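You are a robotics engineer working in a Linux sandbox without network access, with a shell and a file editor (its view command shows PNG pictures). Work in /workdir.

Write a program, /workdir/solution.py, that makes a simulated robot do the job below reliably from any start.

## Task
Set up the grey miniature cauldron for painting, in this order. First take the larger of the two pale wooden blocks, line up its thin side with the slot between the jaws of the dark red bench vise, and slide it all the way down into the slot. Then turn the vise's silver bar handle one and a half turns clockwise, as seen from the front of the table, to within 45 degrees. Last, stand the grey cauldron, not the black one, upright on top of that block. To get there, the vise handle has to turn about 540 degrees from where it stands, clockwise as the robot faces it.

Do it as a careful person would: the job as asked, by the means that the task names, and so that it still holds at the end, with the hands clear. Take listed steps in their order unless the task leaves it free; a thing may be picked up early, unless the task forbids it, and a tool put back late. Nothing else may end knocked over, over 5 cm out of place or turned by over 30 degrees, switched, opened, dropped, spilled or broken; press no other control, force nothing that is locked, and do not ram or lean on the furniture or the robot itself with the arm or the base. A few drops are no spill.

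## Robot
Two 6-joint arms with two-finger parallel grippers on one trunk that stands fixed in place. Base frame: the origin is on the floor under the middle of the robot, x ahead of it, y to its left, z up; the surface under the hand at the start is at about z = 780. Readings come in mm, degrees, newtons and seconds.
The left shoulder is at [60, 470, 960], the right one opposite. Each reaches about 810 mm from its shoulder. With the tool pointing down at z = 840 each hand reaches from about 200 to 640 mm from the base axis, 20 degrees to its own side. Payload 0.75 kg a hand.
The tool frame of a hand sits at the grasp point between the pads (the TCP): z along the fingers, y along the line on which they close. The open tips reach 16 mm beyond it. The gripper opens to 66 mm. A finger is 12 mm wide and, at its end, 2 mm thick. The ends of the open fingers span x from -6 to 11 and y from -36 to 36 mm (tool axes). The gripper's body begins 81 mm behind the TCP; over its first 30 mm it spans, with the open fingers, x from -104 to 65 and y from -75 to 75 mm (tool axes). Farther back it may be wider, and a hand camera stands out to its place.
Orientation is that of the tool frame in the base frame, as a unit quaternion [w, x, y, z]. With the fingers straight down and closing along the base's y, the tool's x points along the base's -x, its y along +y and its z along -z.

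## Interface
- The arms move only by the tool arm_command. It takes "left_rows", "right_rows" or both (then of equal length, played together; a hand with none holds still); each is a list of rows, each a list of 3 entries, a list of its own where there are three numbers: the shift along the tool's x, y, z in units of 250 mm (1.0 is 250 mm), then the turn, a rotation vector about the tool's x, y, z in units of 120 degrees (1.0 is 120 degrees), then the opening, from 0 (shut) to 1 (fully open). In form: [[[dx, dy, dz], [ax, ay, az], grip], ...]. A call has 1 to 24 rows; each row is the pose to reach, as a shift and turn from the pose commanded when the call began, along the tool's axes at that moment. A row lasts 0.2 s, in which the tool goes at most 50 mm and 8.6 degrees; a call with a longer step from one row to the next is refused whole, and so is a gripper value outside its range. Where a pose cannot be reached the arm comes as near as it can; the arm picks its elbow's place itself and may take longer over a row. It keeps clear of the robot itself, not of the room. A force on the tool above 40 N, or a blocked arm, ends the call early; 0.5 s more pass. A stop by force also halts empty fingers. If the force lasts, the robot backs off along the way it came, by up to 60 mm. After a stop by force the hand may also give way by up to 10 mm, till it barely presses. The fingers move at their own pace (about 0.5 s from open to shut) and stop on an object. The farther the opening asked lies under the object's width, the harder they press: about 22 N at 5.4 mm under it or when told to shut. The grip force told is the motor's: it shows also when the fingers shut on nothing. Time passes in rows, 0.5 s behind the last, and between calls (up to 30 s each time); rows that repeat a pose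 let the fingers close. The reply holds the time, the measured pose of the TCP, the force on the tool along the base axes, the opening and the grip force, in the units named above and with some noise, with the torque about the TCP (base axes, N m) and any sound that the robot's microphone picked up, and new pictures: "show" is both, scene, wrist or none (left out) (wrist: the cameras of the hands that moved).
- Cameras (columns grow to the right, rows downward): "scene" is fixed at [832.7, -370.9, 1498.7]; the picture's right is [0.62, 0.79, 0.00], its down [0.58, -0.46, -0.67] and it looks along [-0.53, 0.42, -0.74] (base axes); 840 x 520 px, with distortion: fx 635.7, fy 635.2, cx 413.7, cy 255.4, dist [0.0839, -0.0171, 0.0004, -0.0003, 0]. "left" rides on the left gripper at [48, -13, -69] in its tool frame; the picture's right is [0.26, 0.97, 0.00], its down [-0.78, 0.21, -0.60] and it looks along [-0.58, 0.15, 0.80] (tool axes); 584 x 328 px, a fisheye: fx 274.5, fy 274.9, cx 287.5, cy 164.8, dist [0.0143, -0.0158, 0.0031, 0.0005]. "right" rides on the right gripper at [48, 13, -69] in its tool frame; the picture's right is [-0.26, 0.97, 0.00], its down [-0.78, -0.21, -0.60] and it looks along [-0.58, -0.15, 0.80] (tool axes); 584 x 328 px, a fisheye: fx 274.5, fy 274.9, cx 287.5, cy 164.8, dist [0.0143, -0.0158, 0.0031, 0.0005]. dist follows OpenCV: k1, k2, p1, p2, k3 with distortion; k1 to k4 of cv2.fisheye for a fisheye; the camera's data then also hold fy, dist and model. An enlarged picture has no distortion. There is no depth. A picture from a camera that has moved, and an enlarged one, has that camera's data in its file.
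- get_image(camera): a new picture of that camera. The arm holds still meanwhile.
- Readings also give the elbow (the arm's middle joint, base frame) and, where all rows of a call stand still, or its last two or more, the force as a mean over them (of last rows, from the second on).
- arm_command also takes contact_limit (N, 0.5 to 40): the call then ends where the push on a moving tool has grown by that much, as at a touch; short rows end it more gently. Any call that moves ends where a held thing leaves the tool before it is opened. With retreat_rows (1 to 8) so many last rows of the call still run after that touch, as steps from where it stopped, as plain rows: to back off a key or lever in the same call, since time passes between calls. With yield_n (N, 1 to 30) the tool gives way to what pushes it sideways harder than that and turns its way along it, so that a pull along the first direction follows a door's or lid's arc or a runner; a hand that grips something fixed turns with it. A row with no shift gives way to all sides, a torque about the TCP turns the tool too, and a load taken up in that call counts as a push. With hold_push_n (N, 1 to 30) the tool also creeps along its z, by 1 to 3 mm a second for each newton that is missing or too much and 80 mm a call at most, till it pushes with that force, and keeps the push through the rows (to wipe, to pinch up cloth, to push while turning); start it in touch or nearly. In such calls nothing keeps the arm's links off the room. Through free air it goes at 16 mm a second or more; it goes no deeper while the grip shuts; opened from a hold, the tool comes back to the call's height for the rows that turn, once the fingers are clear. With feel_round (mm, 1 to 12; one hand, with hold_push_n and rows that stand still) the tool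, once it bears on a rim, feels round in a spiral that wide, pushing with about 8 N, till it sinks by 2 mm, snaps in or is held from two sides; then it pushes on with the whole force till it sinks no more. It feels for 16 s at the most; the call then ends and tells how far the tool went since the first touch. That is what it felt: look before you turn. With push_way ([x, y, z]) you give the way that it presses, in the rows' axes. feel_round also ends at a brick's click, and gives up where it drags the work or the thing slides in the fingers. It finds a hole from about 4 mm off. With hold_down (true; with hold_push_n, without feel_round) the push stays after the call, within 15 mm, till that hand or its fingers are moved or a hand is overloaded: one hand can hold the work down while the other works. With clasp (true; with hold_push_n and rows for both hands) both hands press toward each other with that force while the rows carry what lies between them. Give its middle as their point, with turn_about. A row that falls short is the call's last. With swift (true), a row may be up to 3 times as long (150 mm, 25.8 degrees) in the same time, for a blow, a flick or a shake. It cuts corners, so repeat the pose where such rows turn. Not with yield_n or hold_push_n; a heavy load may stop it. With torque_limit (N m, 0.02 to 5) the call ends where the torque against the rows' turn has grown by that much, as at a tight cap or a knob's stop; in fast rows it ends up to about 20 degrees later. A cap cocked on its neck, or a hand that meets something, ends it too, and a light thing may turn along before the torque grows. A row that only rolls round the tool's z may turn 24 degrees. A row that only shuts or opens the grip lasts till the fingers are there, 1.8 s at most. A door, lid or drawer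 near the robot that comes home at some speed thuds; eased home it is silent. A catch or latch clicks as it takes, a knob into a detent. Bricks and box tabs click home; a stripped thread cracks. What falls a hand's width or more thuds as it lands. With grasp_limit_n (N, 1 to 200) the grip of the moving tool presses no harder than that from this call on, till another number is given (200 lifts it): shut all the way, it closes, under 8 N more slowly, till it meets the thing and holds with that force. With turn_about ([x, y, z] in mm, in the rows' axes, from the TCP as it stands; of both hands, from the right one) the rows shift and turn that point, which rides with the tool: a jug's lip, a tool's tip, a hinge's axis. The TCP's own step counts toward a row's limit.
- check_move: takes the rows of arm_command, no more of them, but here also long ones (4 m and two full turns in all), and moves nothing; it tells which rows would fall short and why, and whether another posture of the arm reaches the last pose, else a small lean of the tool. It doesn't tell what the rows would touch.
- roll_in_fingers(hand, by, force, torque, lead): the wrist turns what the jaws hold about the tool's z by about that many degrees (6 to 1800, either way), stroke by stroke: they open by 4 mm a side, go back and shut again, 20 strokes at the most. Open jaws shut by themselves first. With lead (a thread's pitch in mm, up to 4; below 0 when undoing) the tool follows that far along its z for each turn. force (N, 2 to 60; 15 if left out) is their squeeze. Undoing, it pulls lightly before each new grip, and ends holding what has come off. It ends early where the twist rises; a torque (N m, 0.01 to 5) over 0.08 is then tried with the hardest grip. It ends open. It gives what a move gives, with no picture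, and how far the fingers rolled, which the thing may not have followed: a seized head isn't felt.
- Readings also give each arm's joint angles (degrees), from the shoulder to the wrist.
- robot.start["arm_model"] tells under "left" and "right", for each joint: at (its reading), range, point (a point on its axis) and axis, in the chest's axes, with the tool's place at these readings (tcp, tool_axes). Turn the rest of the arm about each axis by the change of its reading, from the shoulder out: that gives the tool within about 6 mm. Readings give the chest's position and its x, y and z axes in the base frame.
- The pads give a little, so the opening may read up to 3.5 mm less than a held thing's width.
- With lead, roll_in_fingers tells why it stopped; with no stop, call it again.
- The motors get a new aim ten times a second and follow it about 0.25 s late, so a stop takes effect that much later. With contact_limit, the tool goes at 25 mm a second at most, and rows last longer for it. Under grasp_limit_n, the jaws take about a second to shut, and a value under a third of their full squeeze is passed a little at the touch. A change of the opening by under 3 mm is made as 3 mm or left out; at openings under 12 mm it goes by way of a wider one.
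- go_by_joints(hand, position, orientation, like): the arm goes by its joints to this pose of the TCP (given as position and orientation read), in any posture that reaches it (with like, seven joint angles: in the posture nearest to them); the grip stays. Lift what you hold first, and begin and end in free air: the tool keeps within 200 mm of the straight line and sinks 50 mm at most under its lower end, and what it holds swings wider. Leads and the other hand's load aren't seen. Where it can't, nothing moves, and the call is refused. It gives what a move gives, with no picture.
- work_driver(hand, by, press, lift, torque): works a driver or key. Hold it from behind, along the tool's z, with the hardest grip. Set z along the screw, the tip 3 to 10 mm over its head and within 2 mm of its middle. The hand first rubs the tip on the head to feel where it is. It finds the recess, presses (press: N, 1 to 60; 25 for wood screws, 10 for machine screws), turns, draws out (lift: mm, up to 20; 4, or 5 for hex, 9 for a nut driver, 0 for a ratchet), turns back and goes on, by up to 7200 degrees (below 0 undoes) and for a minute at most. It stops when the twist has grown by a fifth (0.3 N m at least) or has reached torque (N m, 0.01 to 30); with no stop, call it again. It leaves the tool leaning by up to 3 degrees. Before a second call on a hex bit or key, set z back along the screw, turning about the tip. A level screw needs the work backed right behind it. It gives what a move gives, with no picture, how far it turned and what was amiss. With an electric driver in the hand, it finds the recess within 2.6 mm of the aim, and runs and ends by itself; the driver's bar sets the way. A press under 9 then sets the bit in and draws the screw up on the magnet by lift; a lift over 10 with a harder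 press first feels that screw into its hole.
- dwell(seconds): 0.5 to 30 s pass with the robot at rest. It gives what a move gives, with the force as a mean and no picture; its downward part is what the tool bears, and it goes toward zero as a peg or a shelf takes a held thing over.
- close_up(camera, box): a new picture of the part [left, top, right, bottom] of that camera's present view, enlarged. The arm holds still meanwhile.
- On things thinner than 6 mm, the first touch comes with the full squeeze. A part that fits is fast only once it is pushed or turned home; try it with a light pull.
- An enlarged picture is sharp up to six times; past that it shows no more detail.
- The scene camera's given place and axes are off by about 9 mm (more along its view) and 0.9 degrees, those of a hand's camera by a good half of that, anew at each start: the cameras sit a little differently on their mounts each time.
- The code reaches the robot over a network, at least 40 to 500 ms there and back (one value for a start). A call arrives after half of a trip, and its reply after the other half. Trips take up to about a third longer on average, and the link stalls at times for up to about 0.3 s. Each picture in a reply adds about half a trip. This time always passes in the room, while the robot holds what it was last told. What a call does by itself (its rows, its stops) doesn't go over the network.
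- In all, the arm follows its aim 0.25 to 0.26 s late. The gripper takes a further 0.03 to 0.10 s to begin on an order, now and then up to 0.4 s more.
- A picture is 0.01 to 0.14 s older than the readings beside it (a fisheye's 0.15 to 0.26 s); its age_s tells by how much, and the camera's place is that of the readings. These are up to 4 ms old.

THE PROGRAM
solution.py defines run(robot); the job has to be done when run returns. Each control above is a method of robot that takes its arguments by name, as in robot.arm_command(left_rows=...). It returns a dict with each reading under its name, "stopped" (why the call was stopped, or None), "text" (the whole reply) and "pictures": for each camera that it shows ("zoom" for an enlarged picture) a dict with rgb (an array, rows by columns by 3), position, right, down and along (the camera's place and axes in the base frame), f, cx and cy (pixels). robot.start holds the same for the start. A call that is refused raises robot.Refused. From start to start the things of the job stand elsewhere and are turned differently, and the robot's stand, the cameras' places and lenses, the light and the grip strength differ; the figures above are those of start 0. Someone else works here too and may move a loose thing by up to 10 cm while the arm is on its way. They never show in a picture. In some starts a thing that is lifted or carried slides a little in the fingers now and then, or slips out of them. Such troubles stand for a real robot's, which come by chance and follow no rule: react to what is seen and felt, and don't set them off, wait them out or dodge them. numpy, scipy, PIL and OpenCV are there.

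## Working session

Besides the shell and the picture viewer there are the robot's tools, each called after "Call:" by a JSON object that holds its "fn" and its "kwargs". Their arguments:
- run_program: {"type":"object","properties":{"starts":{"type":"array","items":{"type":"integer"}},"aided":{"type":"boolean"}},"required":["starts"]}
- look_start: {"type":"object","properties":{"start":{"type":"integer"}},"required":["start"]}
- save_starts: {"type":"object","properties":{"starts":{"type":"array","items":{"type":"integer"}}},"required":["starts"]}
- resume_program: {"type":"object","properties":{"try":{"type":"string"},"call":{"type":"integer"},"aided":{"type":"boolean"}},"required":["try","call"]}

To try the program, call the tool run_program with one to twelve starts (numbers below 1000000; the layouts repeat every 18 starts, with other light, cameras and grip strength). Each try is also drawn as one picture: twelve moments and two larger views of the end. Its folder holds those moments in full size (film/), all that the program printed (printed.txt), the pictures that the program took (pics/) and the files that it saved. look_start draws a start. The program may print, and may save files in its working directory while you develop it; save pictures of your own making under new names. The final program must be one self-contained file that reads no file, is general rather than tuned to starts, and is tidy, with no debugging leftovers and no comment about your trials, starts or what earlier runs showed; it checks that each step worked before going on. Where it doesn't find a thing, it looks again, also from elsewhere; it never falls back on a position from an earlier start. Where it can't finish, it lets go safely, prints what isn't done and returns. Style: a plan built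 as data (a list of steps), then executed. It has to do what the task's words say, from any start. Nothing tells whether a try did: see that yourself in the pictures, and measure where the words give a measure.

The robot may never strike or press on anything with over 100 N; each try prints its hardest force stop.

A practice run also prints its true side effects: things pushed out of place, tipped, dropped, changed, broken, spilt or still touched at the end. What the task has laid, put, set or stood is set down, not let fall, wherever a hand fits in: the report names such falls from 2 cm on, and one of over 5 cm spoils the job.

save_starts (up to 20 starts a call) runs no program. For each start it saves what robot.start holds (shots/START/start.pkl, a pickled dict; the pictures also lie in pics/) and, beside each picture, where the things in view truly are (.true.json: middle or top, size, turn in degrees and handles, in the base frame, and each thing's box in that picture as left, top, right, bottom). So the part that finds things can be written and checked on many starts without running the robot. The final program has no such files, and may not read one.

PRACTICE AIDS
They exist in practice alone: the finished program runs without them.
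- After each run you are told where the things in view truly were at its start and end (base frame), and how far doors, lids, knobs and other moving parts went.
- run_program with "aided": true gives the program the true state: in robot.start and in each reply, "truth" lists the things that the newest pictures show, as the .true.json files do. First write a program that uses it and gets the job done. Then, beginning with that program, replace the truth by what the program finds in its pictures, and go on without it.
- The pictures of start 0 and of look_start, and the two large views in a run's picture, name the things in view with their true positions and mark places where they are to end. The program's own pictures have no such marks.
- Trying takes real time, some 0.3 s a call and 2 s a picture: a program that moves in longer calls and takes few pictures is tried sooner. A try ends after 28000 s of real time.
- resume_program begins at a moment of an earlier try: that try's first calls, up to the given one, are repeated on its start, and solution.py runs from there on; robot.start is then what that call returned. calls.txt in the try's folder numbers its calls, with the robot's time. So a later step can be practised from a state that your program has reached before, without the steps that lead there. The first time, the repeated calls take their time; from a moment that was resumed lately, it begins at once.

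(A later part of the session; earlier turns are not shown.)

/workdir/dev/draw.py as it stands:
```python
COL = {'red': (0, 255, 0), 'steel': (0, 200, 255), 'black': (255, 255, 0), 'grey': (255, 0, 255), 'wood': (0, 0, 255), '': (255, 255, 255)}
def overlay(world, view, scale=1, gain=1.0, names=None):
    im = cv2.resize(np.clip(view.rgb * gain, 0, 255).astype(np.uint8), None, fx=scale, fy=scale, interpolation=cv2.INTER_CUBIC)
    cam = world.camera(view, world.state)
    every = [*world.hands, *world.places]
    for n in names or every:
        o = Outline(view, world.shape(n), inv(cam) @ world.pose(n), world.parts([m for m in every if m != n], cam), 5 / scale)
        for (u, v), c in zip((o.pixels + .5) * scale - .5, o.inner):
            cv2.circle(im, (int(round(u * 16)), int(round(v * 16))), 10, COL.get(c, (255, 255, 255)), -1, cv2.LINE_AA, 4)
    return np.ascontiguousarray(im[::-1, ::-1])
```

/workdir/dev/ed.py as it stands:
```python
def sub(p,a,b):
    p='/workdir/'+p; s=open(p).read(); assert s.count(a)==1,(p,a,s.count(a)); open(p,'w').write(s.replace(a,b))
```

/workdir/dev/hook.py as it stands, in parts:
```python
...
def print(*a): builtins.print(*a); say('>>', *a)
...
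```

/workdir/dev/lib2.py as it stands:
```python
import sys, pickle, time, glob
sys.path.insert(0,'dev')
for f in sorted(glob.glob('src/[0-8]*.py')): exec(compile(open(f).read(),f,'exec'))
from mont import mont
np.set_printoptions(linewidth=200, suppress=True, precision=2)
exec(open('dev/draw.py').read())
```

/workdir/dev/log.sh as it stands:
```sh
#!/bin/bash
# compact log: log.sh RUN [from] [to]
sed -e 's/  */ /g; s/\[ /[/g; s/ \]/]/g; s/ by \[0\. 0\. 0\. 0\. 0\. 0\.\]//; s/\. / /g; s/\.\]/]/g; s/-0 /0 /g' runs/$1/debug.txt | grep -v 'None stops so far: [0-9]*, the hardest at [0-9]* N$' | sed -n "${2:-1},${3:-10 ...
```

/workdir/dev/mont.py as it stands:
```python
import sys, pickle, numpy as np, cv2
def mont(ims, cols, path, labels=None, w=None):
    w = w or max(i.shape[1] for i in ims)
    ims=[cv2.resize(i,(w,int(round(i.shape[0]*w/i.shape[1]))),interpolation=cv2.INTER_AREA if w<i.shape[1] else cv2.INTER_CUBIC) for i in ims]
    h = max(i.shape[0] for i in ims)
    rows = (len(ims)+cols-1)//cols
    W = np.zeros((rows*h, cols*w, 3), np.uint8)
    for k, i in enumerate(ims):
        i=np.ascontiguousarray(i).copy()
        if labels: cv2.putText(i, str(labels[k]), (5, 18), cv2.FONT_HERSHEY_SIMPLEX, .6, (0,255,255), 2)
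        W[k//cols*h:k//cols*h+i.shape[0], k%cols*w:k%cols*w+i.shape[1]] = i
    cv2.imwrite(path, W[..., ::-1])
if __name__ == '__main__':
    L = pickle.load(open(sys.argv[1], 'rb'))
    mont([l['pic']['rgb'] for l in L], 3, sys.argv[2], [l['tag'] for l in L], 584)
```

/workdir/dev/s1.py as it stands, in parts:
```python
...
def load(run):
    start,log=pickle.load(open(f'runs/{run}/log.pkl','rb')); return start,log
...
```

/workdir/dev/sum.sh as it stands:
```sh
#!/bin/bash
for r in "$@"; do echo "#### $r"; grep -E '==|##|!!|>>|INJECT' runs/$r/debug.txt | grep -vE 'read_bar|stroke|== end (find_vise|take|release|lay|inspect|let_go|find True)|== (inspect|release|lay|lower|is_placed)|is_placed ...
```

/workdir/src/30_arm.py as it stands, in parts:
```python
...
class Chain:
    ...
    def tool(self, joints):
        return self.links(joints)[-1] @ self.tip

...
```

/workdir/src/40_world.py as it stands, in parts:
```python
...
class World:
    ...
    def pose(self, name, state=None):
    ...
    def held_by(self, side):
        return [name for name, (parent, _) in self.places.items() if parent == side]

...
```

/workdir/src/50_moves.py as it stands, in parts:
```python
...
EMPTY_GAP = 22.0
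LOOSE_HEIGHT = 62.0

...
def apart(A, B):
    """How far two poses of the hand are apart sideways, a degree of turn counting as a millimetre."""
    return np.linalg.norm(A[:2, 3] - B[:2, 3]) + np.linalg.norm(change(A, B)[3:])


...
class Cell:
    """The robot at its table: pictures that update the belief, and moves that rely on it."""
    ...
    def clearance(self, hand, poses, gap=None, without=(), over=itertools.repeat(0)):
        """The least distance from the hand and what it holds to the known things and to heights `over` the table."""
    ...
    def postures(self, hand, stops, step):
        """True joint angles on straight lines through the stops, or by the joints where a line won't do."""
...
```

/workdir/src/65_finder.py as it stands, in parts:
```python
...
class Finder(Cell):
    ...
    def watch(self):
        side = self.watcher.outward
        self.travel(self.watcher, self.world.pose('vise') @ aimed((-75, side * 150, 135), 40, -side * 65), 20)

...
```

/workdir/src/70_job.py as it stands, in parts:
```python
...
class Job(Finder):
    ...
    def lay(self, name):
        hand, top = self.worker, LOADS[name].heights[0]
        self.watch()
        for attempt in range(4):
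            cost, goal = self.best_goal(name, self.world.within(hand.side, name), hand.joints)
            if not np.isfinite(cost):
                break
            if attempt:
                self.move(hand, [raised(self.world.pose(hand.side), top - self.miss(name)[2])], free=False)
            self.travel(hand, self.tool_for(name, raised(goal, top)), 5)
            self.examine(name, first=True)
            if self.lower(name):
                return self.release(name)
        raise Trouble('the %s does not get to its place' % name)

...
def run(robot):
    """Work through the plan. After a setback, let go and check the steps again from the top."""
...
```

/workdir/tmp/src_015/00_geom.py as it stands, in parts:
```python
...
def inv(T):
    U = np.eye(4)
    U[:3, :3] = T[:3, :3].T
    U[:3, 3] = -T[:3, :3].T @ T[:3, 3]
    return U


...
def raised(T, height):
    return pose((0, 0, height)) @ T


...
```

Call:
{"fn": "run_program", "kwargs": {"starts": [28,29,30,31,32,33], "aided": true}}

```text
start 28: the program ran to its end; ended at 1554 s after 314 calls; force stops 0; side effects: cauldron grey tipped; cauldron grey was dropped, not set down; picture: runs/020_start28/film.png
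truly, at the start (base frame, mm): wooden block middle [410.0, 150.0, 800.0], turned -90.0 degrees; vise jaws top [631.0, 120.0, 810.0], turned -90.0 degrees; vise handle middle [531.0, 120.0, 824.0], turned to 0.0 degrees (shut -1440.0, open 3720.0); miniature cauldron middle [410.0, 30.0, 804.0], turned -90.0 degrees; grey cauldron bail middle [428.0, 30.0, 813.0], turned to -115.0 degrees (shut -115.0, open 115.0); wooden disc middle [538.0, 380.0, 785.0], turned -90.0 degrees; blank card tag middle [525.0, -65.0, 780.0], turned -87.0 degrees; vise jaw middle [605.0, 120.0, 824.0], slid to 0.0 (shut 31.0, open -12.0); short dowel middle [600.0, 312.0, 784.0], turned 2.0 degrees; short dowel middle [606.0, 292.0, 784.0], turned -1.0 degrees; short dowel middle [612.0, 272.0, 784.0], turned -4.0 degrees; craft stick middle [555.0, 18.0, 781.0], turned 1.0 degrees; craft stick middle [559.0, 2.0, 781.0], turned 2.0 degrees; craft stick middle [559.0, 34.0, 781.0], turned -1.0 degrees; craft stick middle [555.0, 50.0, 781.0], turned -2.0 degrees; rubber stamp middle [600.0, -50.0, 818.0], turned -85.0 degrees
truly, at the end (base frame, mm): wooden block middle [632.0, 121.0, 830.0], turned 0.0 degrees; vise jaws top [631.0, 120.0, 810.0], turned -90.0 degrees; vise handle middle [536.0, 120.0, 824.0], turned to 538.5 degrees (shut -1440.0, open 3720.0); miniature cauldron middle [521.0, 55.0, 806.0], turned 76.0 degrees; wooden disc middle [538.0, 380.0, 785.0], turned -90.0 degrees; right outlet switch middle [590.0, -335.0, 824.0], turned to 12.0 degrees (shut -12.0, open 12.0); ink pad middle [595.0, -210.0, 788.0], turned -90.0 degrees; short dowel middle [600.0, 312.0, 784.0], turned 2.0 degrees; short dowel middle [606.0, 292.0, 784.0], turned -1.0 degrees; short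 dowel middle [612.0, 272.0, 784.0], turned -4.0 degrees; vise jaw middle [609.0, 120.0, 824.0], slid to 4.5 (shut 31.0, open -12.0); blank card tag middle [525.0, -65.0, 780.0], turned -87.0 degrees; grey cauldron bail middle [540.0, 49.0, 787.0], turned to -82.2 degrees (shut -115.0, open 115.0); craft stick middle [552.0, 35.0, 783.0], turned -3.0 degrees; rubber stamp middle [600.0, -50.0, 818.0], turned -85.0 degrees; craft stick middle [559.0, 34.0, 781.0], turned 0.0 degrees
truly, parts that move: vise handle turns from -1440 (shut) to 3720 (open) degrees: 0 at the start, 0 to 538.5 on the way, 538.5 at the end; grey cauldron bail turns from -115 (shut) to 115 (open) degrees: -115 at the start, -115 to -81.2 on the way, -82.2 at the end; vise jaw slides from 31 (shut) to -12 (open) mm: 0 at the start, 0 to 4.5 on the way, 4.5 at the end; right outlet switch turns from -12 (shut) to 12 (open) degrees: 12 at the start, 12 to 12 on the way, 12 at the end; sanding disc turns from 0 (shut) to 360 (open) degrees: 0 at the start, 0 to 0 on the way, 0 at the end; sander switch turns from -12 (shut) to 12 (open) degrees: -12 at the start, -12 to -12 on the way, -12 at the end; turntable plate turns from 0 (shut) to 360 (open) degrees: -0 at the start, -0 to -0 on the way, -0 at the end
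Setback in "slide the block down into the slot": the load has slipped out of the fingers.
Setback in "slide the block down into the slot": the block is no longer where it was.
Setback in "slide the block down into the slot": there is no room to take hold of the block.
Setback in "slide the block down into the slot": there is no room to take hold of the block.
Setback in "stand the grey cauldron on the block": the load has slipped out of the fingers.
Setback in "stand the grey cauldron on the block": the cauldron is not to be seen.
Setback in "find the grey cauldron": the check after it has failed.
Setback in "find the grey cauldron": the check after it has failed.
Not done: find the grey cauldron; slide the block down into the slot; turn the handle one and a half turns clockwise; stand the grey cauldron on the block; take the hands clear.
END 1554.4 calls 314 cpu 1449.6

start 29: the program ran to its end; ended at 862 s after 172 calls; force stops 0; side effects: none; picture: runs/020_start29/film.png
truly, at the start (base frame, mm): wooden block middle [410.0, -50.0, 800.0], turned -90.0 degrees; vise jaws top [631.0, -80.0, 810.0], turned -90.0 degrees; vise handle middle [531.0, -80.0, 824.0], turned to 0.0 degrees (shut -1440.0, open 3720.0); miniature cauldron middle [410.0, -170.0, 804.0], turned -90.0 degrees; grey cauldron bail middle [428.0, -170.0, 813.0], turned to -115.0 degrees (shut -115.0, open 115.0); wooden disc middle [538.0, 180.0, 785.0], turned -90.0 degrees; blank card tag middle [525.0, -265.0, 780.0], turned -87.0 degrees; short dowel middle [600.0, 112.0, 784.0], turned 2.0 degrees; short dowel middle [606.0, 92.0, 784.0], turned -1.0 degrees; short dowel middle [612.0, 72.0, 784.0], turned -4.0 degrees; vise jaw middle [605.0, -80.0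, 824.0], slid to 0.0 (shut 31.0, open -12.0); rubber stamp middle [600.0, -250.0, 818.0], turned -85.0 degrees; craft stick middle [559.0, -198.0, 781.0], turned 2.0 degrees; craft stick middle [555.0, -182.0, 781.0], turned 1.0 degrees; craft stick middle [559.0, -166.0, 781.0], turned -1.0 degrees; craft stick middle [555.0, -150.0, 781.0], turned -2.0 degrees
truly, at the end (base frame, mm): wooden block middle [736.0, -84.0, 792.0], turned -68.0 degrees; vise jaws top [631.0, -80.0, 810.0], turned -90.0 degrees; vise handle middle [531.0, -80.0, 824.0], turned to -0.0 degrees (shut -1440.0, open 3720.0); miniature cauldron middle [323.0, -152.0, 804.0], turned -93.0 degrees; grey cauldron bail middle [340.0, -153.0, 813.0], turned to -115.0 degrees (shut -115.0, open 115.0); blank card tag middle [525.0, -265.0, 780.0], turned -87.0 degrees; wooden disc middle [538.0, 180.0, 785.0], turned -90.0 degrees; rubber stamp middle [600.0, -250.0, 818.0], turned -85.0 degrees; ink pad middle [595.0, -410.0, 788.0], turned -90.0 degrees; craft stick middle [559.0, -198.0, 781.0], turned 2.0 degrees; craft stick middle [555.0, -182.0, 781.0], turned 1.0 degrees; craft stick middle [559.0, -166.0, 781.0], turned -1.0 degrees; craft stick middle [555.0, -150.0, 781.0], turned -2.0 degrees; right outlet switch middle [590.0, -535.0, 824.0], turned to 12.0 degrees (shut -12.0, open 12.0); short dowel middle [600.0, 112.0, 784.0], turned 2.0 degrees; vise jaw middle [605.0, -80.0, 824.0], slid to -0.0 (shut 31.0, open -12.0)
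truly, parts that move: vise handle turns from -1440 (shut) to 3720 (open) degrees: 0 at the start, 0 to 0 on the way, -0 at the end; grey cauldron bail turns from -115 (shut) to 115 (open) degrees: -115 at the start, -115 to -115 on the way, -115 at the end; vise jaw slides from 31 (shut) to -12 (open) mm: 0 at the start, 0 to 0 on the way, -0 at the end; sanding disc turns from 0 (shut) to 360 (open) degrees: 0 at the start, 0 to 0 on the way, 0 at the end; turntable plate turns from 0 (shut) to 360 (open) degrees: 0 at the start, 0 to 0 on the way, 0 at the end; right outlet switch turns from -12 (shut) to 12 (open) degrees: 12 at the start, 12 to 12 on the way, 12 at the end; sander switch turns from -12 (shut) to 12 (open) degrees: -12 at the start, -12 to -12 on the way, -12 at the end
Setback in "slide the block down into the slot": the load has slipped out of the fingers.
Setback in "slide the block down into the slot": the block is no longer where it was.
Setback in "slide the block down into the slot": the block is no longer where it was.
Setback in "slide the block down into the slot": the block is no longer where it was.
Setback in "slide the block down into the slot": the block is no longer where it was.
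Setback in "slide the block down into the slot": the block is no longer where it was.
Setback in "slide the block down into the slot": the block is no longer where it was.
Setback in "slide the block down into the slot": the block is no longer where it was.
Not done: slide the block down into the slot; turn the handle one and a half turns clockwise; stand the grey cauldron on the block; take the hands clear.
END 862.0 calls 172 cpu 595.7

start 30: the program ran to its end; ended at 490 s after 143 calls; force stops 0; side effects: stamp tipped; dowel short was pushed out of place; stamp was pushed out of place; picture: runs/020_start30/film.png
truly, at the start (base frame, mm): wooden block middle [410.0, -50.0, 800.0], turned -90.0 degrees; vise jaws top [631.0, -80.0, 810.0], turned -90.0 degrees; vise handle middle [531.0, -80.0, 824.0], turned to 0.0 degrees (shut -1440.0, open 3720.0); miniature cauldron middle [410.0, -170.0, 804.0], turned -90.0 degrees; grey cauldron bail middle [428.0, -170.0, 813.0], turned to -115.0 degrees (shut -115.0, open 115.0); wooden disc middle [538.0, 180.0, 785.0], turned -90.0 degrees; vise jaw middle [605.0, -80.0, 824.0], slid to 0.0 (shut 31.0, open -12.0); short dowel middle [600.0, 112.0, 784.0], turned 2.0 degrees; short dowel middle [606.0, 92.0, 784.0], turned -1.0 degrees; short dowel middle [612.0, 72.0, 784.0], turned -4.0 degrees; craft stick middle [555.0, -150.0, 781.0], turned -2.0 degrees; craft stick middle [559.0, -166.0, 781.0], turned -1.0 degrees; craft stick middle [555.0, -182.0, 781.0], turned 1.0 degrees; blank card tag middle [525.0, -265.0, 780.0], turned -87.0 degrees; craft stick middle [559.0, -198.0, 781.0], turned 2.0 degrees; rubber stamp middle [600.0, -250.0, 818.0], turned -85.0 degrees
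truly, at the end (base frame, mm): wooden block middle [569.0, 148.0, 797.0], turned 26.0 degrees; vise jaws top [631.0, -80.0, 810.0], turned -90.0 degrees; vise handle middle [531.0, -80.0, 824.0], turned to 0.0 degrees (shut -1440.0, open 3720.0); miniature cauldron middle [410.0, -170.0, 804.0], turned -90.0 degrees; grey cauldron bail middle [428.0, -170.0, 813.0], turned to -115.0 degrees (shut -115.0, open 115.0); blank card tag middle [525.0, -265.0, 780.0], turned -87.0 degrees; rubber stamp middle [550.0, -256.0, 795.0], turned -78.0 degrees; wooden disc middle [536.0, 192.0, 785.0], turned -88.0 degrees; ink pad middle [595.0, -410.0, 788.0], turned -90.0 degrees; craft stick middle [559.0, -198.0, 781.0], turned 2.0 degrees; craft stick middle [555.0, -182.0, 781.0], turned 1.0 degrees; craft stick middle [559.0, -166.0, 781.0], turned -1.0 degrees; craft stick middle [555.0, -150.0, 781.0], turned -2.0 degrees; short dowel middle [602.0, 132.0, 784.0], turned -18.0 degrees; vise jaw middle [605.0, -80.0, 824.0], slid to 0.0 (shut 31.0, open -12.0); wooden cube middle [615.0, 515.0, 795.0], turned -105.0 degrees
truly, parts that move: vise handle turns from -1440 (shut) to 3720 (open) degrees: 0 at the start, 0 to 0 on the way, 0 at the end; grey cauldron bail turns from -115 (shut) to 115 (open) degrees: -115 at the start, -115 to -115 on the way, -115 at the end; vise jaw slides from 31 (shut) to -12 (open) mm: 0 at the start, 0 to 0 on the way, 0 at the end; sanding disc turns from 0 (shut) to 360 (open) degrees: 0 at the start, 0 to 0 on the way, 0 at the end; turntable plate turns from 0 (shut) to 360 (open) degrees: -0 at the start, -0 to -0 on the way, -0 at the end
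Setback in "slide the block down into the slot": the load has slipped out of the fingers.
Setback in "slide the block down into the slot": the block is no longer where it was.
Setback in "slide the block down into the slot": the block is no longer where it was.
Setback in "slide the block down into the slot": the fingers have not got a good hold of the block.
Setback in "slide the block down into the slot": the block is no longer where it was.
Setback in "slide the block down into the slot": the block is no longer where it was.
Setback in "slide the block down into the slot": the block is no longer where it was.
Setback in "slide the block down into the slot": the block is no longer where it was.
Not done: slide the block down into the slot; turn the handle one and a half turns clockwise; stand the grey cauldron on the block; take the hands clear.
END 490.2 calls 143 cpu 277.9

start 31: the program ran to its end; ended at 458 s after 127 calls; force stops 0; side effects: none; picture: runs/020_start31/film.png
truly, at the start (base frame, mm): wooden block middle [410.0, 150.0, 800.0], turned -90.0 degrees; vise jaws top [631.0, 120.0, 810.0], turned -90.0 degrees; vise handle middle [531.0, 120.0, 824.0], turned to 0.0 degrees (shut -1440.0, open 3720.0); miniature cauldron middle [410.0, 30.0, 804.0], turned -90.0 degrees; grey cauldron bail middle [428.0, 30.0, 813.0], turned to -115.0 degrees (shut -115.0, open 115.0); blank card tag middle [525.0, -65.0, 780.0], turned -87.0 degrees; vise jaw middle [605.0, 120.0, 824.0], slid to 0.0 (shut 31.0, open -12.0); craft stick middle [555.0, 50.0, 781.0], turned -2.0 degrees; craft stick middle [559.0, 2.0, 781.0], turned 2.0 degrees; craft stick middle [559.0, 34.0, 781.0], turned -1.0 degrees; craft stick middle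 [555.0, 18.0, 781.0], turned 1.0 degrees; wooden disc middle [538.0, 380.0, 785.0], turned -90.0 degrees; rubber stamp middle [600.0, -50.0, 818.0], turned -85.0 degrees; short dowel middle [612.0, 272.0, 784.0], turned -4.0 degrees; short dowel middle [606.0, 292.0, 784.0], turned -1.0 degrees; short dowel middle [600.0, 312.0, 784.0], turned 2.0 degrees
truly, at the end (base frame, mm): wooden block middle [644.0, 197.0, 792.0], turned 91.0 degrees; vise jaws top [631.0, 120.0, 810.0], turned -90.0 degrees; vise handle middle [531.0, 120.0, 824.0], turned to 0.0 degrees (shut -1440.0, open 3720.0); miniature cauldron middle [410.0, 30.0, 804.0], turned -90.0 degrees; wooden disc middle [538.0, 380.0, 785.0], turned -90.0 degrees; right outlet switch middle [590.0, -335.0, 824.0], turned to 12.0 degrees (shut -12.0, open 12.0); short dowel middle [600.0, 312.0, 784.0], turned 2.0 degrees; ink pad middle [595.0, -210.0, 788.0], turned -90.0 degrees; short dowel middle [606.0, 292.0, 784.0], turned -1.0 degrees; grey cauldron bail middle [428.0, 30.0, 813.0], turned to -115.0 degrees (shut -115.0, open 115.0); short dowel middle [612.0, 272.0, 784.0], turned -4.0 degrees; vise jaw middle [605.0, 120.0, 824.0], slid to 0.0 (shut 31.0, open -12.0); blank card tag middle [525.0, -65.0, 780.0], turned -87.0 degrees; craft stick middle [555.0, 50.0, 781.0], turned -2.0 degrees; craft stick middle [559.0, 34.0, 781.0], turned -1.0 degrees; rubber stamp middle [600.0, -50.0, 818.0], turned -85.0 degrees
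truly, parts that move: vise handle turns from -1440 (shut) to 3720 (open) degrees: 0 at the start, 0 to 0 on the way, 0 at the end; grey cauldron bail turns from -115 (shut) to 115 (open) degrees: -115 at the start, -115 to -115 on the way, -115 at the end; vise jaw slides from 31 (shut) to -12 (open) mm: 0 at the start, 0 to 0 on the way, 0 at the end; right outlet switch turns from -12 (shut) to 12 (open) degrees: 12 at the start, 12 to 12 on the way, 12 at the end; sanding disc turns from 0 (shut) to 360 (open) degrees: 0 at the start, 0 to 0 on the way, 0 at the end; sander switch turns from -12 (shut) to 12 (open) degrees: -12 at the start, -12 to -12 on the way, -12 at the end
Setback in "slide the block down into the slot": the load has slipped out of the fingers.
Setback in "slide the block down into the slot": there is no room to take hold of the block.
Setback in "slide the block down into the slot": there is no room to take hold of the block.
Setback in "slide the block down into the slot": there is no room to take hold of the block.
Setback in "slide the block down into the slot": the block is no longer where it was.
Setback in "slide the block down into the slot": the block is no longer where it was.
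Setback in "slide the block down into the slot": the block is no longer where it was.
Setback in "slide the block down into the slot": the block is no longer where it was.
Not done: slide the block down into the slot; turn the handle one and a half turns clockwise; stand the grey cauldron on the block; take the hands clear.
END 458.3 calls 127 cpu 310.9

start 32: the program ran to its end; ended at 453 s after 202 calls; force stops 0; side effects: none; picture: runs/020_start32/film.png
truly, at the start (base frame, mm): wooden block middle [410.0, -50.0, 800.0], turned -90.0 degrees; vise jaws top [631.0, -80.0, 810.0], turned -90.0 degrees; vise handle middle [531.0, -80.0, 824.0], turned to 0.0 degrees (shut -1440.0, open 3720.0); miniature cauldron middle [410.0, -170.0, 804.0], turned -90.0 degrees; grey cauldron bail middle [428.0, -170.0, 813.0], turned to -115.0 degrees (shut -115.0, open 115.0); blank card tag middle [525.0, -265.0, 780.0], turned -87.0 degrees; craft stick middle [555.0, -182.0, 781.0], turned 1.0 degrees; craft stick middle [559.0, -198.0, 781.0], turned 2.0 degrees; craft stick middle [559.0, -166.0, 781.0], turned -1.0 degrees; craft stick middle [555.0, -150.0, 781.0], turned -2.0 degrees; wooden disc middle [538.0, 180.0, 785.0], turned -90.0 degrees; rubber stamp middle [600.0, -250.0, 818.0], turned -85.0 degrees; vise jaw middle [605.0, -80.0, 824.0], slid to 0.0 (shut 31.0, open -12.0); short dowel middle [600.0, 112.0, 784.0], turned 2.0 degrees; short dowel middle [606.0, 92.0, 784.0], turned -1.0 degrees; short dowel middle [612.0, 72.0, 784.0], turned -4.0 degrees
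truly, at the end (base frame, mm): wooden block middle [632.0, -79.0, 830.0], turned -90.0 degrees; vise handle middle [536.0, -80.0, 824.0], turned to 546.1 degrees (shut -1440.0, open 3720.0); miniature cauldron middle [635.0, -75.0, 874.0], turned -144.0 degrees; blank card tag middle [525.0, -265.0, 780.0], turned -87.0 degrees; wooden disc middle [538.0, 180.0, 785.0], turned -90.0 degrees; rubber stamp middle [600.0, -250.0, 818.0], turned -85.0 degrees; craft stick middle [559.0, -198.0, 781.0], turned 2.0 degrees; craft stick middle [555.0, -182.0, 781.0], turned 1.0 degrees; ink pad middle [595.0, -410.0, 788.0], turned -90.0 degrees; craft stick middle [559.0, -166.0, 781.0], turned -1.0 degrees; craft stick middle [555.0, -150.0, 781.0], turned -2.0 degrees; right outlet switch middle [590.0, -535.0, 824.0], turned to 12.0 degrees (shut -12.0, open 12.0); short dowel middle [600.0, 112.0, 784.0], turned 2.0 degrees; wooden cube middle [615.0, 515.0, 795.0], turned -105.0 degrees; grey cauldron bail middle [646.0, -90.0, 883.0], turned to -115.0 degrees (shut -115.0, open 115.0); craft stick middle [684.0, 287.0, 783.0], turned -43.0 degrees
truly, parts that move: vise handle turns from -1440 (shut) to 3720 (open) degrees: 0 at the start, 0 to 546.1 on the way, 546.1 at the end; grey cauldron bail turns from -115 (shut) to 115 (open) degrees: -115 at the start, -115 to -115 on the way, -115 at the end; vise jaw slides from 31 (shut) to -12 (open) mm: 0 at the start, 0 to 4.6 on the way, 4.6 at the end; turntable plate turns from 0 (shut) to 360 (open) degrees: -0 at the start, -0 to -0 on the way, -0 at the end; sanding disc turns from 0 (shut) to 360 (open) degrees: 0 at the start, 0 to 0 on the way, 0 at the end; right outlet switch turns from -12 (shut) to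 12 (open) degrees: 12 at the start, 12 to 12 on the way, 12 at the end
Setback in "slide the block down into the slot": the load has slipped out of the fingers.
Setback in "stand the grey cauldron on the block": the load has slipped out of the fingers.
Setback in "stand the grey cauldron on the block": the cauldron is no longer where it was.
Done. The handle has turned 546 degrees.
END 452.4 calls 202 cpu 134.0

start 33: the program ran to its end; ended at 718 s after 222 calls; force stops 0; side effects: cauldron grey was dropped, not set down; picture: runs/020_start33/film.png
truly, at the start (base frame, mm): wooden block middle [410.0, 150.0, 800.0], turned -90.0 degrees; vise jaws top [631.0, 120.0, 810.0], turned -90.0 degrees; vise handle middle [531.0, 120.0, 824.0], turned to 0.0 degrees (shut -1440.0, open 3720.0); miniature cauldron middle [410.0, 30.0, 804.0], turned -90.0 degrees; grey cauldron bail middle [428.0, 30.0, 813.0], turned to -115.0 degrees (shut -115.0, open 115.0); blank card tag middle [525.0, -65.0, 780.0], turned -87.0 degrees; wooden disc middle [538.0, 380.0, 785.0], turned -90.0 degrees; craft stick middle [559.0, 2.0, 781.0], turned 2.0 degrees; craft stick middle [555.0, 18.0, 781.0], turned 1.0 degrees; rubber stamp middle [600.0, -50.0, 818.0], turned -85.0 degrees; craft stick middle [559.0, 34.0, 781.0], turned -1.0 degrees; craft stick middle [555.0, 50.0, 781.0], turned -2.0 degrees; short dowel middle [600.0, 312.0, 784.0], turned 2.0 degrees; short dowel middle [606.0, 292.0, 784.0], turned -1.0 degrees; short dowel middle [612.0, 272.0, 784.0], turned -4.0 degrees; ink pad middle [595.0, -210.0, 788.0], turned -90.0 degrees
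truly, at the end (base frame, mm): wooden block middle [632.0, 121.0, 830.0], turned -90.0 degrees; vise jaws top [631.0, 120.0, 810.0], turned -90.0 degrees; vise handle middle [536.0, 120.0, 824.0], turned to 535.1 degrees (shut -1440.0, open 3720.0); miniature cauldron middle [539.0, -127.0, 804.0], turned -52.0 degrees; wooden disc middle [538.0, 380.0, 785.0], turned -90.0 degrees; right outlet switch middle [590.0, -335.0, 824.0], turned to 12.0 degrees (shut -12.0, open 12.0); short dowel middle [600.0, 312.0, 784.0], turned 2.0 degrees; ink pad middle [595.0, -211.0, 788.0], turned -90.0 degrees; short dowel middle [606.0, 292.0, 784.0], turned -1.0 degrees; grey cauldron bail middle [552.0, -116.0, 813.0], turned to -115.0 degrees (shut -115.0, open 115.0); short dowel middle [612.0, 272.0, 784.0], turned -4.0 degrees; vise jaw middle [609.0, 120.0, 824.0], slid to 4.5 (shut 31.0, open -12.0); blank card tag middle [525.0, -65.0, 780.0], turned -87.0 degrees; craft stick middle [555.0, 50.0, 781.0], turned -2.0 degrees; craft stick middle [559.0, 34.0, 781.0], turned -1.0 degrees; rubber stamp middle [600.0, -50.0, 818.0], turned -85.0 degrees
truly, parts that move: vise handle turns from -1440 (shut) to 3720 (open) degrees: 0 at the start, 0 to 559.4 on the way, 535.1 at the end; grey cauldron bail turns from -115 (shut) to 115 (open) degrees: -115 at the start, -115 to -115 on the way, -115 at the end; right outlet switch turns from -12 (shut) to 12 (open) degrees: 12 at the start, 12 to 12 on the way, 12 at the end; vise jaw slides from 31 (shut) to -12 (open) mm: 0 at the start, 0 to 4.7 on the way, 4.5 at the end; sanding disc turns from 0 (shut) to 360 (open) degrees: 0 at the start, 0 to 0 on the way, 0 at the end; sander switch turns from -12 (shut) to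 12 (open) degrees: -12 at the start, -12 to -12 on the way, -12 at the end; turntable plate turns from 0 (shut) to 360 (open) degrees: -0 at the start, -0 to -0 on the way, -0 at the end
Setback in "slide the block down into the slot": the load has slipped out of the fingers.
Setback in "stand the grey cauldron on the block": the load has slipped out of the fingers.
Setback in "find the vise and its handle": there is no clear way for the arm.
Setback in "stand the grey cauldron on the block": there is no room to take hold of the cauldron.
Setback in "stand the grey cauldron on the block": there is no room to take hold of the cauldron.
Setback in "stand the grey cauldron on the block": there is no room to take hold of the cauldron.
Setback in "stand the grey cauldron on the block": there is no room to take hold of the cauldron.
Setback in "stand the grey cauldron on the block": there is no room to take hold of the cauldron.
Not done: stand the grey cauldron on the block; take the hands clear.
END 717.5 calls 222 cpu 415.7
```

```bash
cd /workdir && W=130 dev/sum.sh 020_start28 020_start29 020_start30 | grep -v 'let_go' | head -120
```

```text
#### 020_start28
INJECT /workdir/runs/020_start28 {'block': 0.6986170275207799, 'cauldron': 0.6011073261478389}
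== find block call 18
== take block call 23
 ## DROP block at [-73. 9.5 110.3]
>> Setback in "slide the block down into the slot": the load has slipped out of the fingers.
== find block call 40
== take block call 46
>> Setback in "slide the block down into the slot": the block is no longer where it was.
== find block call 57
== take block call 61
>> Setback in "slide the block down into the slot": there is no room to take hold of the block.
== find block call 66
== take block call 70
>> Setback in "slide the block down into the slot": there is no room to take hold of the block.
== find block call 75
== take block call 85
== end lower True [1.1 0.6 0. 0.2 -0.1 0. ]
== find cauldron call 119
== find cauldron call 161
== take cauldron call 166
 ## DROP cauldron at [-103.1 -41.7 180.3]
 !! 177 arm_command None heard: thud
>> Setback in "stand the grey cauldron on the block": the load has slipped out of the fingers.
== find cauldron call 183
== end find False 
>> Setback in "stand the grey cauldron on the block": the cauldron is not to be seen.
>> Setback in "find the grey cauldron": the check after it has failed.
>> Setback in "find the grey cauldron": the check after it has failed.
>> Not done: find the grey cauldron; slide the block down into the slot; turn the handle one and a half turns clockwise; stand the
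>> END 1554.4 calls 314 cpu 1449.6
#### 020_start29
INJECT /workdir/runs/020_start29 {'block': 0.9224592146364735, 'cauldron': 0.08737996378504874}
== find block call 18
== take block call 23
 ## DROP block at [0.1 0.1 178.7]
 !! 34 arm_command None heard: thud
>> Setback in "slide the block down into the slot": the load has slipped out of the fingers.
== find block call 40
== take block call 49
>> Setback in "slide the block down into the slot": the block is no longer where it was.
== find block call 57
== take block call 76
>> Setback in "slide the block down into the slot": the block is no longer where it was.
 ## TRUE cauldron moved [410. -170. 804.] -> [323. -152. 804.] yaw -3.0 tilt 0 call 82
== find block call 84
== take block call 89
>> Setback in "slide the block down into the slot": the block is no longer where it was.
== find block call 97
== take block call 109
>> Setback in "slide the block down into the slot": the block is no longer where it was.
== find block call 117
== take block call 122
>> Setback in "slide the block down into the slot": the block is no longer where it was.
== find block call 130
== take block call 153
>> Setback in "slide the block down into the slot": the block is no longer where it was.
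== find block call 161
== take block call 166
>> Setback in "slide the block down into the slot": the block is no longer where it was.
>> Not done: slide the block down into the slot; turn the handle one and a half turns clockwise; stand the grey cauldron on the bl
>> END 862.0 calls 172 cpu 595.7
#### 020_start30
INJECT /workdir/runs/020_start30 {'block': 0.6521074609347446, 'cauldron': 0.16649407402407423}
== find block call 18
== take block call 23
 ## DROP block at [-97.2 14.7 180.2]
>> Setback in "slide the block down into the slot": the load has slipped out of the fingers.
== find block call 40
== take block call 46
>> Setback in "slide the block down into the slot": the block is no longer where it was.
== find block call 56
== take block call 61
>> Setback in "slide the block down into the slot": the block is no longer where it was.
== find block call 69
== take block call 74
>> Setback in "slide the block down into the slot": the fingers have not got a good hold of the block.
== find block call 90
== take block call 97
>> Setback in "slide the block down into the slot": the block is no longer where it was.
== find block call 105
== take block call 110
>> Setback in "slide the block down into the slot": the block is no longer where it was.
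== find block call 118
== take block call 123
>> Setback in "slide the block down into the slot": the block is no longer where it was.
== find block call 132
== take block call 137
>> Setback in "slide the block down into the slot": the block is no longer where it was.
>> Not done: slide the block down into the slot; turn the handle one and a half turns clockwise; stand the grey cauldron on the bl
>> END 490.2 calls 143 cpu 277.9
```

```bash
cd /workdir && W=130 dev/sum.sh 020_start31 020_start32 020_start33 | grep -E '####|##|INJ' | head -60
```

```text
#### 020_start31
INJECT /workdir/runs/020_start31 {'block': 0.7135756449841679, 'cauldron': 0.1385393283649783}
 ## DROP block at [-72.7 10.6 111.3]
#### 020_start32
INJECT /workdir/runs/020_start32 {'block': 0.37268442853305495, 'cauldron': 0.2017975186569937}
 ## DROP block at [-169.8 23.2 179.6]
 ## DROP cauldron at [-220.3 -91.4 88.2]
 ## TRUE cauldron moved [412. -171. 804.] -> [406. -167. 804.] yaw 0.0 tilt 0 call 151
 ## TRUE cauldron moved [406. -167. 804.] -> [367. -143. 804.] yaw -4.0 tilt 0 call 152
#### 020_start33
INJECT /workdir/runs/020_start33 {'block': 0.20895408969418217, 'cauldron': 0.541569665873892}
 ## DROP block at [-218.9 29.5 90. ]
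 ## DROP cauldron at [-119. -48.3 228.3]
```

```bash
cd /workdir && cat dev/x2.py | head -30; cat > dev/rp.py <<'E'
"""offline: run the program on a run's log up to a call; then `job` is there"""
exec(open('dev/lib2.py').read())
class End(BaseException): pass
class Replay:
    class Refused(Exception): pass
    def __init__(s,run,upto):
        s.start,log=pickle.load(open(f'runs/{run}/log.pkl','rb')); s.log=log[:upto]; s.n=0
    def __getattr__(s,k):
        def g(**kw):
            if s.n>=len(s.log): raise End()
            name,_,r=s.log[s.n]; s.n+=1; assert name==k,(name,k,s.n); return r
        return g
JOBS=[]
_init=Job.__init__
def _i(s,r): JOBS.append(s); _init(s,r)
Job.__init__=_i
def rp(name,upto):
    try: run(Replay(name,upto))
    except End: pass
    return JOBS[-1]
E
cat > dev/r1.py <<'E'
exec(open('dev/rp.py').read())
_route=Cell.route
def route(self,hand,goal):
    if self.world.held_by(hand.side) and hand is self.worker:
        here=self.world.pose(hand.side); V=inv(self.world.pose('vise'))
        print('route',(V@here)[:3,3],(V@goal)[:3,3],'clear',self.clearance(hand,[here]),self.clearance(hand,[goal]))
        low = min(here[2, 3], goal[2, 3])
        for height in [None] + [low + extra for extra in (20, 45, 70, 100, 140, 190)]:
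            stops = [goal] if height is None else [raised(T, max(0, height - T[2, 3])) for T in (here, goal)] + [goal]
            path = self.postures(hand, stops, 12)
            poses = [hand.chain.tool(joints) for joints in path]
            over = [min(LOOSE_HEIGHT, apart(T, here), apart(T, goal)) for T in poses]
            print(height and round(height-low), np.round([self.clearance(hand,[T],over=[o]) for T,o in zip(poses,over)]).astype(int))
    return _route(self,hand,goal)
Cell.route=route
rp('019_start27',110)
E
OMP_NUM_THREADS=1 python3 dev/r1.py
```

```text
REPLAY = ('015_start27', 105)
_lower = Job.lower
def inch(self, swing=0, drop=0):
    waist = pose(self.chain.points[0])
    return self.command([raised(waist @ pose(turn=Z*swing) @ inv(waist) @ self.aim, -drop)] * 2)
def lower(self, name, slack):
    if name == 'block': return _lower(self, name, slack)
    hand = self.worker
    np.set_printoptions(precision=2)
    for target in (0, 1.5, -1.5, 0):
        self.move(hand, [self.tool_for(name, raised(self.miss(name)[0], 26))], 8, free=False)
        self.move(hand, [self.tool_for(name, raised(self.miss(name)[0], 12))], 4); self.examine(name)
        looked = True; text = 'T %s:' % target
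        for k in range(20):
            off = self.miss(name)[1]
            text += ' (%.1f %.1f %.1f)' % tuple(off[:3])
            e = target - off[0]
            lever = np.radians(np.cross(Z, self.world.pose(name)[:3, 3] - hand.chain.points[0]))[0]
            if abs(e) > .6: inch(hand, swing=np.clip(e / lever, -.25, .25)); looked = False; text += 's'
            elif off[2] > 1: inch(hand, drop=min(off[2] + .5, 4)); looked = False; text += 'd'
            elif not looked: self.examine(name); looked = True; text += 'L'
            else: break
        builtins.print(text, DEV['truth']['miniature cauldron']['centre'])
    raise SystemExit
Job.lower = lower
route [-223.43   29.83   62.76] [ -4.78  -0.07 124.18] clear 20.157236849056744 20.39988072419726
None [ 12   4  -4 -12 -20 -23 -20 -17 -14 -11  -8  -5  -2   1  10   9  11  14  17  20]
20 [30 30 30 21 12  2 -7 -9 -6 -4 -2  0  2  5  7 13 12 14 16 18 20 20]
45 [30 30 30 30 30 30 30 22 11  2 -1 -1  1  2  6 11 15 19 17 18 19 20 20 20]
70 [30 30 30 30 30 30 30 30 30 22 12  4  4 -1  1  2  4  6 12 16 20 24 28 29 29 20]
100 [30 30 30 30 30 30 30 30 30 30 30 30 22 18 13 11 13  9  2  4  5  7  9 10 18 25 30 30 30 30 30 20]
140 [30 30 30 30 30 30 30 30 30 30 30 30 30 30 30 30 30 30 30 20 17 18 15 13  6  9 10 11 11 15 17 22 27 28 30 30 30 20]Traceback (most recent call last):
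  File "/workdir/dev/r1.py", line 16, in <module>
    rp('019_start27',110)
    ~~^^^^^^^^^^^^^^^^^^^
  File "<string>", line 18, in rp
  File "src/70_job.py", line 281, in run
    step.do(job, *step.things)
    ~~~~~~~^^^^^^^^^^^^^^^^^^^
  File "src/70_job.py", line 161, in fetch
    self.lay(name)
    ~~~~~~~~^^^^^^
  File "src/70_job.py", line 138, in lay
    self.travel(hand, self.tool_for(name, raised(goal, top)), 5)
    ~~~~~~~~~~~^^^^^^^^^^^^^^^^^^^^^^^^^^^^^^^^^^^^^^^^^^^^^^^^^
  File "src/50_moves.py", line 149, in travel
    if self.move(hand, self.route(hand, goal), 25):
                       ~~~~~~~~~~^^^^^^^^^^^^
  File "/workdir/dev/r1.py", line 11, in route
    poses = [hand.chain.tool(joints) for joints in path]
                                                   ^^^^
TypeError: 'NoneType' object is not iterable
```

```bash
cd /workdir && cat > dev/r1.py <<'E'
exec(open('dev/rp.py').read())
_route=Cell.route
def route(self,hand,goal):
    if self.world.held_by(hand.side) and hand is self.worker:
        here=self.world.pose(hand.side); V=inv(self.world.pose('vise'))
        print('route',(V@here)[:3,3],(V@goal)[:3,3],'clear',self.clearance(hand,[here]),self.clearance(hand,[goal]))
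        low = min(here[2, 3], goal[2, 3])
        for height in [low + extra for extra in (45, 70, 100)]:
            stops = [goal] if height is None else [raised(T, max(0, height - T[2, 3])) for T in (here, goal)] + [goal]
            path = self.postures(hand, stops, 12)
            if path is None: continue
            poses = [hand.chain.tool(joints) for joints in path]
            over = [min(LOOSE_HEIGHT, apart(T, here), apart(T, goal)) for T in poses]
            print(height and round(height-low), *np.round([self.clearance(hand,[T],over=[o],without=(self.watcher.side,)) for T,o in zip(poses,over)]).astype(int))
    return _route(self,hand,goal)
Cell.route=route
rp('019_start27',110); rp('019_start20',114)
E
OMP_NUM_THREADS=1 python3 dev/r1.py
```

```text
route [-223.43   29.83   62.76] [ -4.78  -0.07 124.18] clear 20.157236849056744 20.39988072419726
45 30 30 30 30 30 30 30 22 11 8 9 10 11 12 13 14 15 19 17 18 19 20 20 20
70 30 30 30 30 30 30 30 30 30 30 30 28 28 28 28 28 28 28 28 29 29 29 29 29 29 20
100 30 30 30 30 30 30 30 30 30 30 30 30 30 30 30 30 30 30 30 30 30 30 30 30 30 30 30 30 30 30 30 20
route [-219.77  -96.96   72.39] [ -7.38  -5.13 148.61] clear 18.367965285160835 25.81169723010059
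45 30 30 30 30 30 30 24 11 9 11 13 14 16 17 19 21 22 24 25 19 21 23 24 26 26
70 30 30 30 30 30 30 30 30 30 30 28 29 29 29 30 30 30 30 30 30 30 24 25 25 25 26 26
100 29 30 30 30 30 30 30 30 30 30 30 30 30 30 30 30 30 30 30 30 30 30 30 30 30 30 30 30 30 30 26
route [-220.87   30.71   66.07] [ -2.35  -0.19 126.21] clear 21.60087721814648 20.3998589081026
45 30 30 30 30 30 30 30 23 12 9 10 11 12 13 14 14 15 20 17 18 19 20 20 20
70 30 30 30 30 30 30 30 30 30 30 30 30 30 30 30 30 30 30 30 30 30 30 30 30 30 20
100 30 30 30 30 30 30 30 30 30 30 30 30 30 30 30 30 30 30 30 30 30 30 30 30 30 30 30 30 30 30 30 20
route [-218.76  -87.29   70.27] [ -3.49   2.07 150.96] clear 13.513191816020594 25.938042683973094
45 25 30 30 30 30 30 20 7 6 8 9 11 13 15 17 19 20 22 24 19 20 22 24 26 26
70 25 30 30 30 30 30 30 30 30 27 24 25 26 26 27 27 28 29 29 30 30 24 24 25 25 26 26
100 25 30 30 30 30 30 30 30 30 30 30 30 30 30 30 30 30 30 30 30 30 30 30 30 30 30 30 30 30 30 26
```

```bash
cd /workdir && python3 - <<'E'
exec(open('/workdir/dev/ed.py').read())
sub('src/50_moves.py',"LOOSE_HEIGHT = 62.0","LOOSE_HEIGHT = 50.0")
sub('src/50_moves.py',"(20, 45, 70, 100, 140, 190)","(20, 35, 50, 70, 100, 140, 190)")
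sub('src/70_job.py',"""        self.watch()
        for attempt in range(4):""","""        for attempt in range(4):""")
sub('src/70_job.py',"""raised(goal, top)), 5)
""","""raised(goal, top)), 5)
            self.watch()
""")
E
for r in 29 30 31 28; do echo "### $r"; dev/log.sh 020_start$r | awk '/DROP block/{f=1} f' | grep -E '^ block|inspect|>>|== take|pic' | sed -e 's/ by \[[^]]*\]//; s/ true /  T /' | awk '/ pic /{p=$2; next} /^ block/{ if ($2>best[p]) {best[p]=$2; line[p]=$0; if(!(p in seen)){seen[p]=1; order[++n]=p}}; next} {order[++n]="x" n; line["x" n]=$0} END{for(i=1;i<=n;i++) print order[i], line[order[i]]}' | grep -v 'inspect block' | cut -c1-120 | head -24; done
```

```text
### 29
x 
19  block 0.48 at [-52.1 -97.5 12.4] [-1.5 90 1.5]  T [105 -4 12] yaw 22.0 tilt 90 trial
x2 
21  block 0.47 at [-67.3 -76.9 17.8] [5 3.8 88.1]  T [105 -4 12] yaw 22.0 tilt 90 trial
x4 
x5 == end inspect True 
22  block 0.15 at [-67.4 -76.9 17.9] [5 3.8 88]  T [105 -4 12] yaw 22.0 tilt 90
x7 
24  block 0.53 at [-70.5 -75.1 20.6] [-3.2 5.8 88]  T [105 -4 12] yaw 22.0 tilt 90 trial
x9 
26  block 0.37 at [-58 -83.7 12.6] [-2.5 91.9 -5.7]  T [105 -4 12] yaw 22.0 tilt 90 trial
x11 
27  block 0.58 at [58.3 -8.8 50.1] [80.3 14.7 -141.5]  T [105 -4 12] yaw 22.0 tilt 90 trial
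x13 
32  block 0.41 at [-100.6 -86.6 21] [-2.7 0.9 90.8]  T [105 -4 12] yaw 22.0 tilt 90 trial
x16 
34  block 0.50 at [-108.1 -74.6 22.3] [0.2 3.4 88]  T [105 -4 12] yaw 22.0 tilt 90 trial
x18 
x19 == end inspect True 
35  block 0.19 at [-108.2 -74.6 22.4] [0.3 3.3 88]  T [105 -4 12] yaw 22.0 tilt 90
x21 
37  block 0.45 at [-106.5 -73.9 21.4] [-4.8 4.8 88]  T [105 -4 12] yaw 22.0 tilt 90 trial
x23 
39  block 0.49 at [-108.7 -74 21.7] [-2.7 6.5 87.7]  T [105 -4 12] yaw 22.0 tilt 90 trial
### 30
x 
17  block 0.43 at [-109.2 -85.2 12.3] [0.6 90 -0.6]  T [-62 228 17] yaw 116.0 tilt 94 trial
x2 
19  block 0.52 at [-106.7 -75 21.1] [-0.1 2.4 88.2]  T [-62 228 17] yaw 116.0 tilt 94 trial
x4 
x5 == end inspect True 
20  block 0.26 at [-106.9 -74.9 21.2] [0 2.4 88.1]  T [-62 228 17] yaw 116.0 tilt 94
x7 
22  block 0.56 at [-73.6 -75.4 20.5] [-2.9 5.3 88]  T [-62 228 17] yaw 116.0 tilt 94 trial
x9 
24  block 0.42 at [-56.6 -84 11.6] [-2.3 94 -5.5]  T [-62 228 17] yaw 116.0 tilt 94 trial
x11 
x12 == end inspect True 
25  block 0.17 at [-71.1 -75.3 18.9] [-1.8 6 87.9]  T [-62 228 17] yaw 116.0 tilt 94
x14 
27  block 0.55 at [-70.5 -75.3 20.5] [-5.4 3.7 88.3]  T [-62 228 17] yaw 116.0 tilt 94 trial
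x16 
29  block 0.42 at [-56.8 -84.1 11.3] [-2.1 93.4 -5.2]  T [-62 228 17] yaw 116.0 tilt 94 trial
x18 
x19 == end inspect True 
30  block 0.38 at [-58 -80.6 11.7] [-4.6 93.1 -3.2]  T [-62 228 17] yaw 116.0 tilt 94
31  block 0.31 at [-59.3 -76.5 11.8] [-4.9 93.3 -2.8]  T [-62 228 17] yaw 116.0 tilt 94
x22 
34  block 0.57 at [-73.1 -92.1 20.6] [1.6 4.6 89.5]  T [-62 228 17] yaw 116.0 tilt 94 trial
### 31
x 
17  block 0.33 at [-114.9 -85.3 20.9] [-4.6 0.7 89.1]  T [13 77 12] yaw 181.0 tilt 90 trial
18  block 0.42 at [-74.7 -93.2 18.7] [0.8 0 89.5]  T [13 77 12] yaw 181.0 tilt 90 trial
x3 
20  block 0.46 at [-100.2 -101.7 12.1] [6.2 0.3 92.7]  T [13 77 12] yaw 181.0 tilt 90 trial
x5 
x6 == end inspect True 
x7 == take block call 48
22  block 0.42 at [-111.5 -162.2 12.5] [-1.6 90 1.6]  T [13 77 12] yaw 181.0 tilt 90 trial
x9 
24  block 0.50 at [-83.6 -180.2 17] [99.7 -1.8 -148.8]  T [13 77 12] yaw 181.0 tilt 90 trial
x11 
x12 == end inspect True 
x13 == take block call 58
26  block 0.39 at [39.4 -31.8 90.7] [-9.9 23 34.7]  T [13 77 12] yaw 181.0 tilt 90 trial
x15 
29  block 0.49 at [-20.6 -183.2 20] [-96.5 2.5 151.7]  T [13 77 12] yaw 181.0 tilt 90 trial
x18 
31  block 0.42 at [-22.6 -177 19.7] [97.5 -0.2 -148.6]  T [13 77 12] yaw 181.0 tilt 90 trial
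x20 
x21 == end inspect True 
x22 == take block call 72
33  block 0.47 at [-120.9 -107.9 24.8] [5.7 26.9 3.7]  T [13 77 12] yaw 181.0 tilt 90 trial
x24 
### 28
x 
17  block 0.52 at [-136.4 -76.9 23.7] [-15.4 14.4 90.4]  T [-62 128 22] yaw 93.0 tilt 90 trial
x2 
19  block 0.50 at [-109.1 -94.7 18.3] [1.9 -0.2 91.1]  T [-62 128 22] yaw 93.0 tilt 90 trial
x4 
x5 == end inspect True 
20  block 0.31 at [-110.7 -93.9 19.1] [1.6 -0.4 91.3]  T [-62 128 22] yaw 93.0 tilt 90
21  block 0.28 at [-110.9 -93.8 19.2] [1.6 -0.4 91.2]  T [-62 128 22] yaw 93.0 tilt 90
x8 
23  block 0.52 at [-50.6 -160.1 25.2] [-1.5 26 0.6]  T [-62 128 22] yaw 93.0 tilt 90 trial
x10 
25  block 0.40 at [-85.6 -149.7 19] [90.5 26.3 -139.8]  T [-62 128 22] yaw 93.0 tilt 90 trial
x12 
x13 == end inspect True 
x14 == take block call 61
27  block 0.52 at [-20.6 -179.9 20.8] [96.8 -2.5 -150.1]  T [-62 128 22] yaw 93.0 tilt 90 trial
x16 
29  block 0.42 at [-22.1 -180.6 20.2] [97 -3 -150]  T [-62 128 22] yaw 93.0 tilt 90 trial
x18 
x19 == end inspect True 
x20 == take block call 70
31  block 0.51 at [-4.3 12.1 87.3] [88.9 22.1 -133.8]  T [-62 128 22] yaw 93.0 tilt 90 trial
x22 
34  block 0.63 at [-61.2 129.7 20] [0 0 39.8]  T [-62 128 22] yaw 93.0 tilt 90 trial
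```

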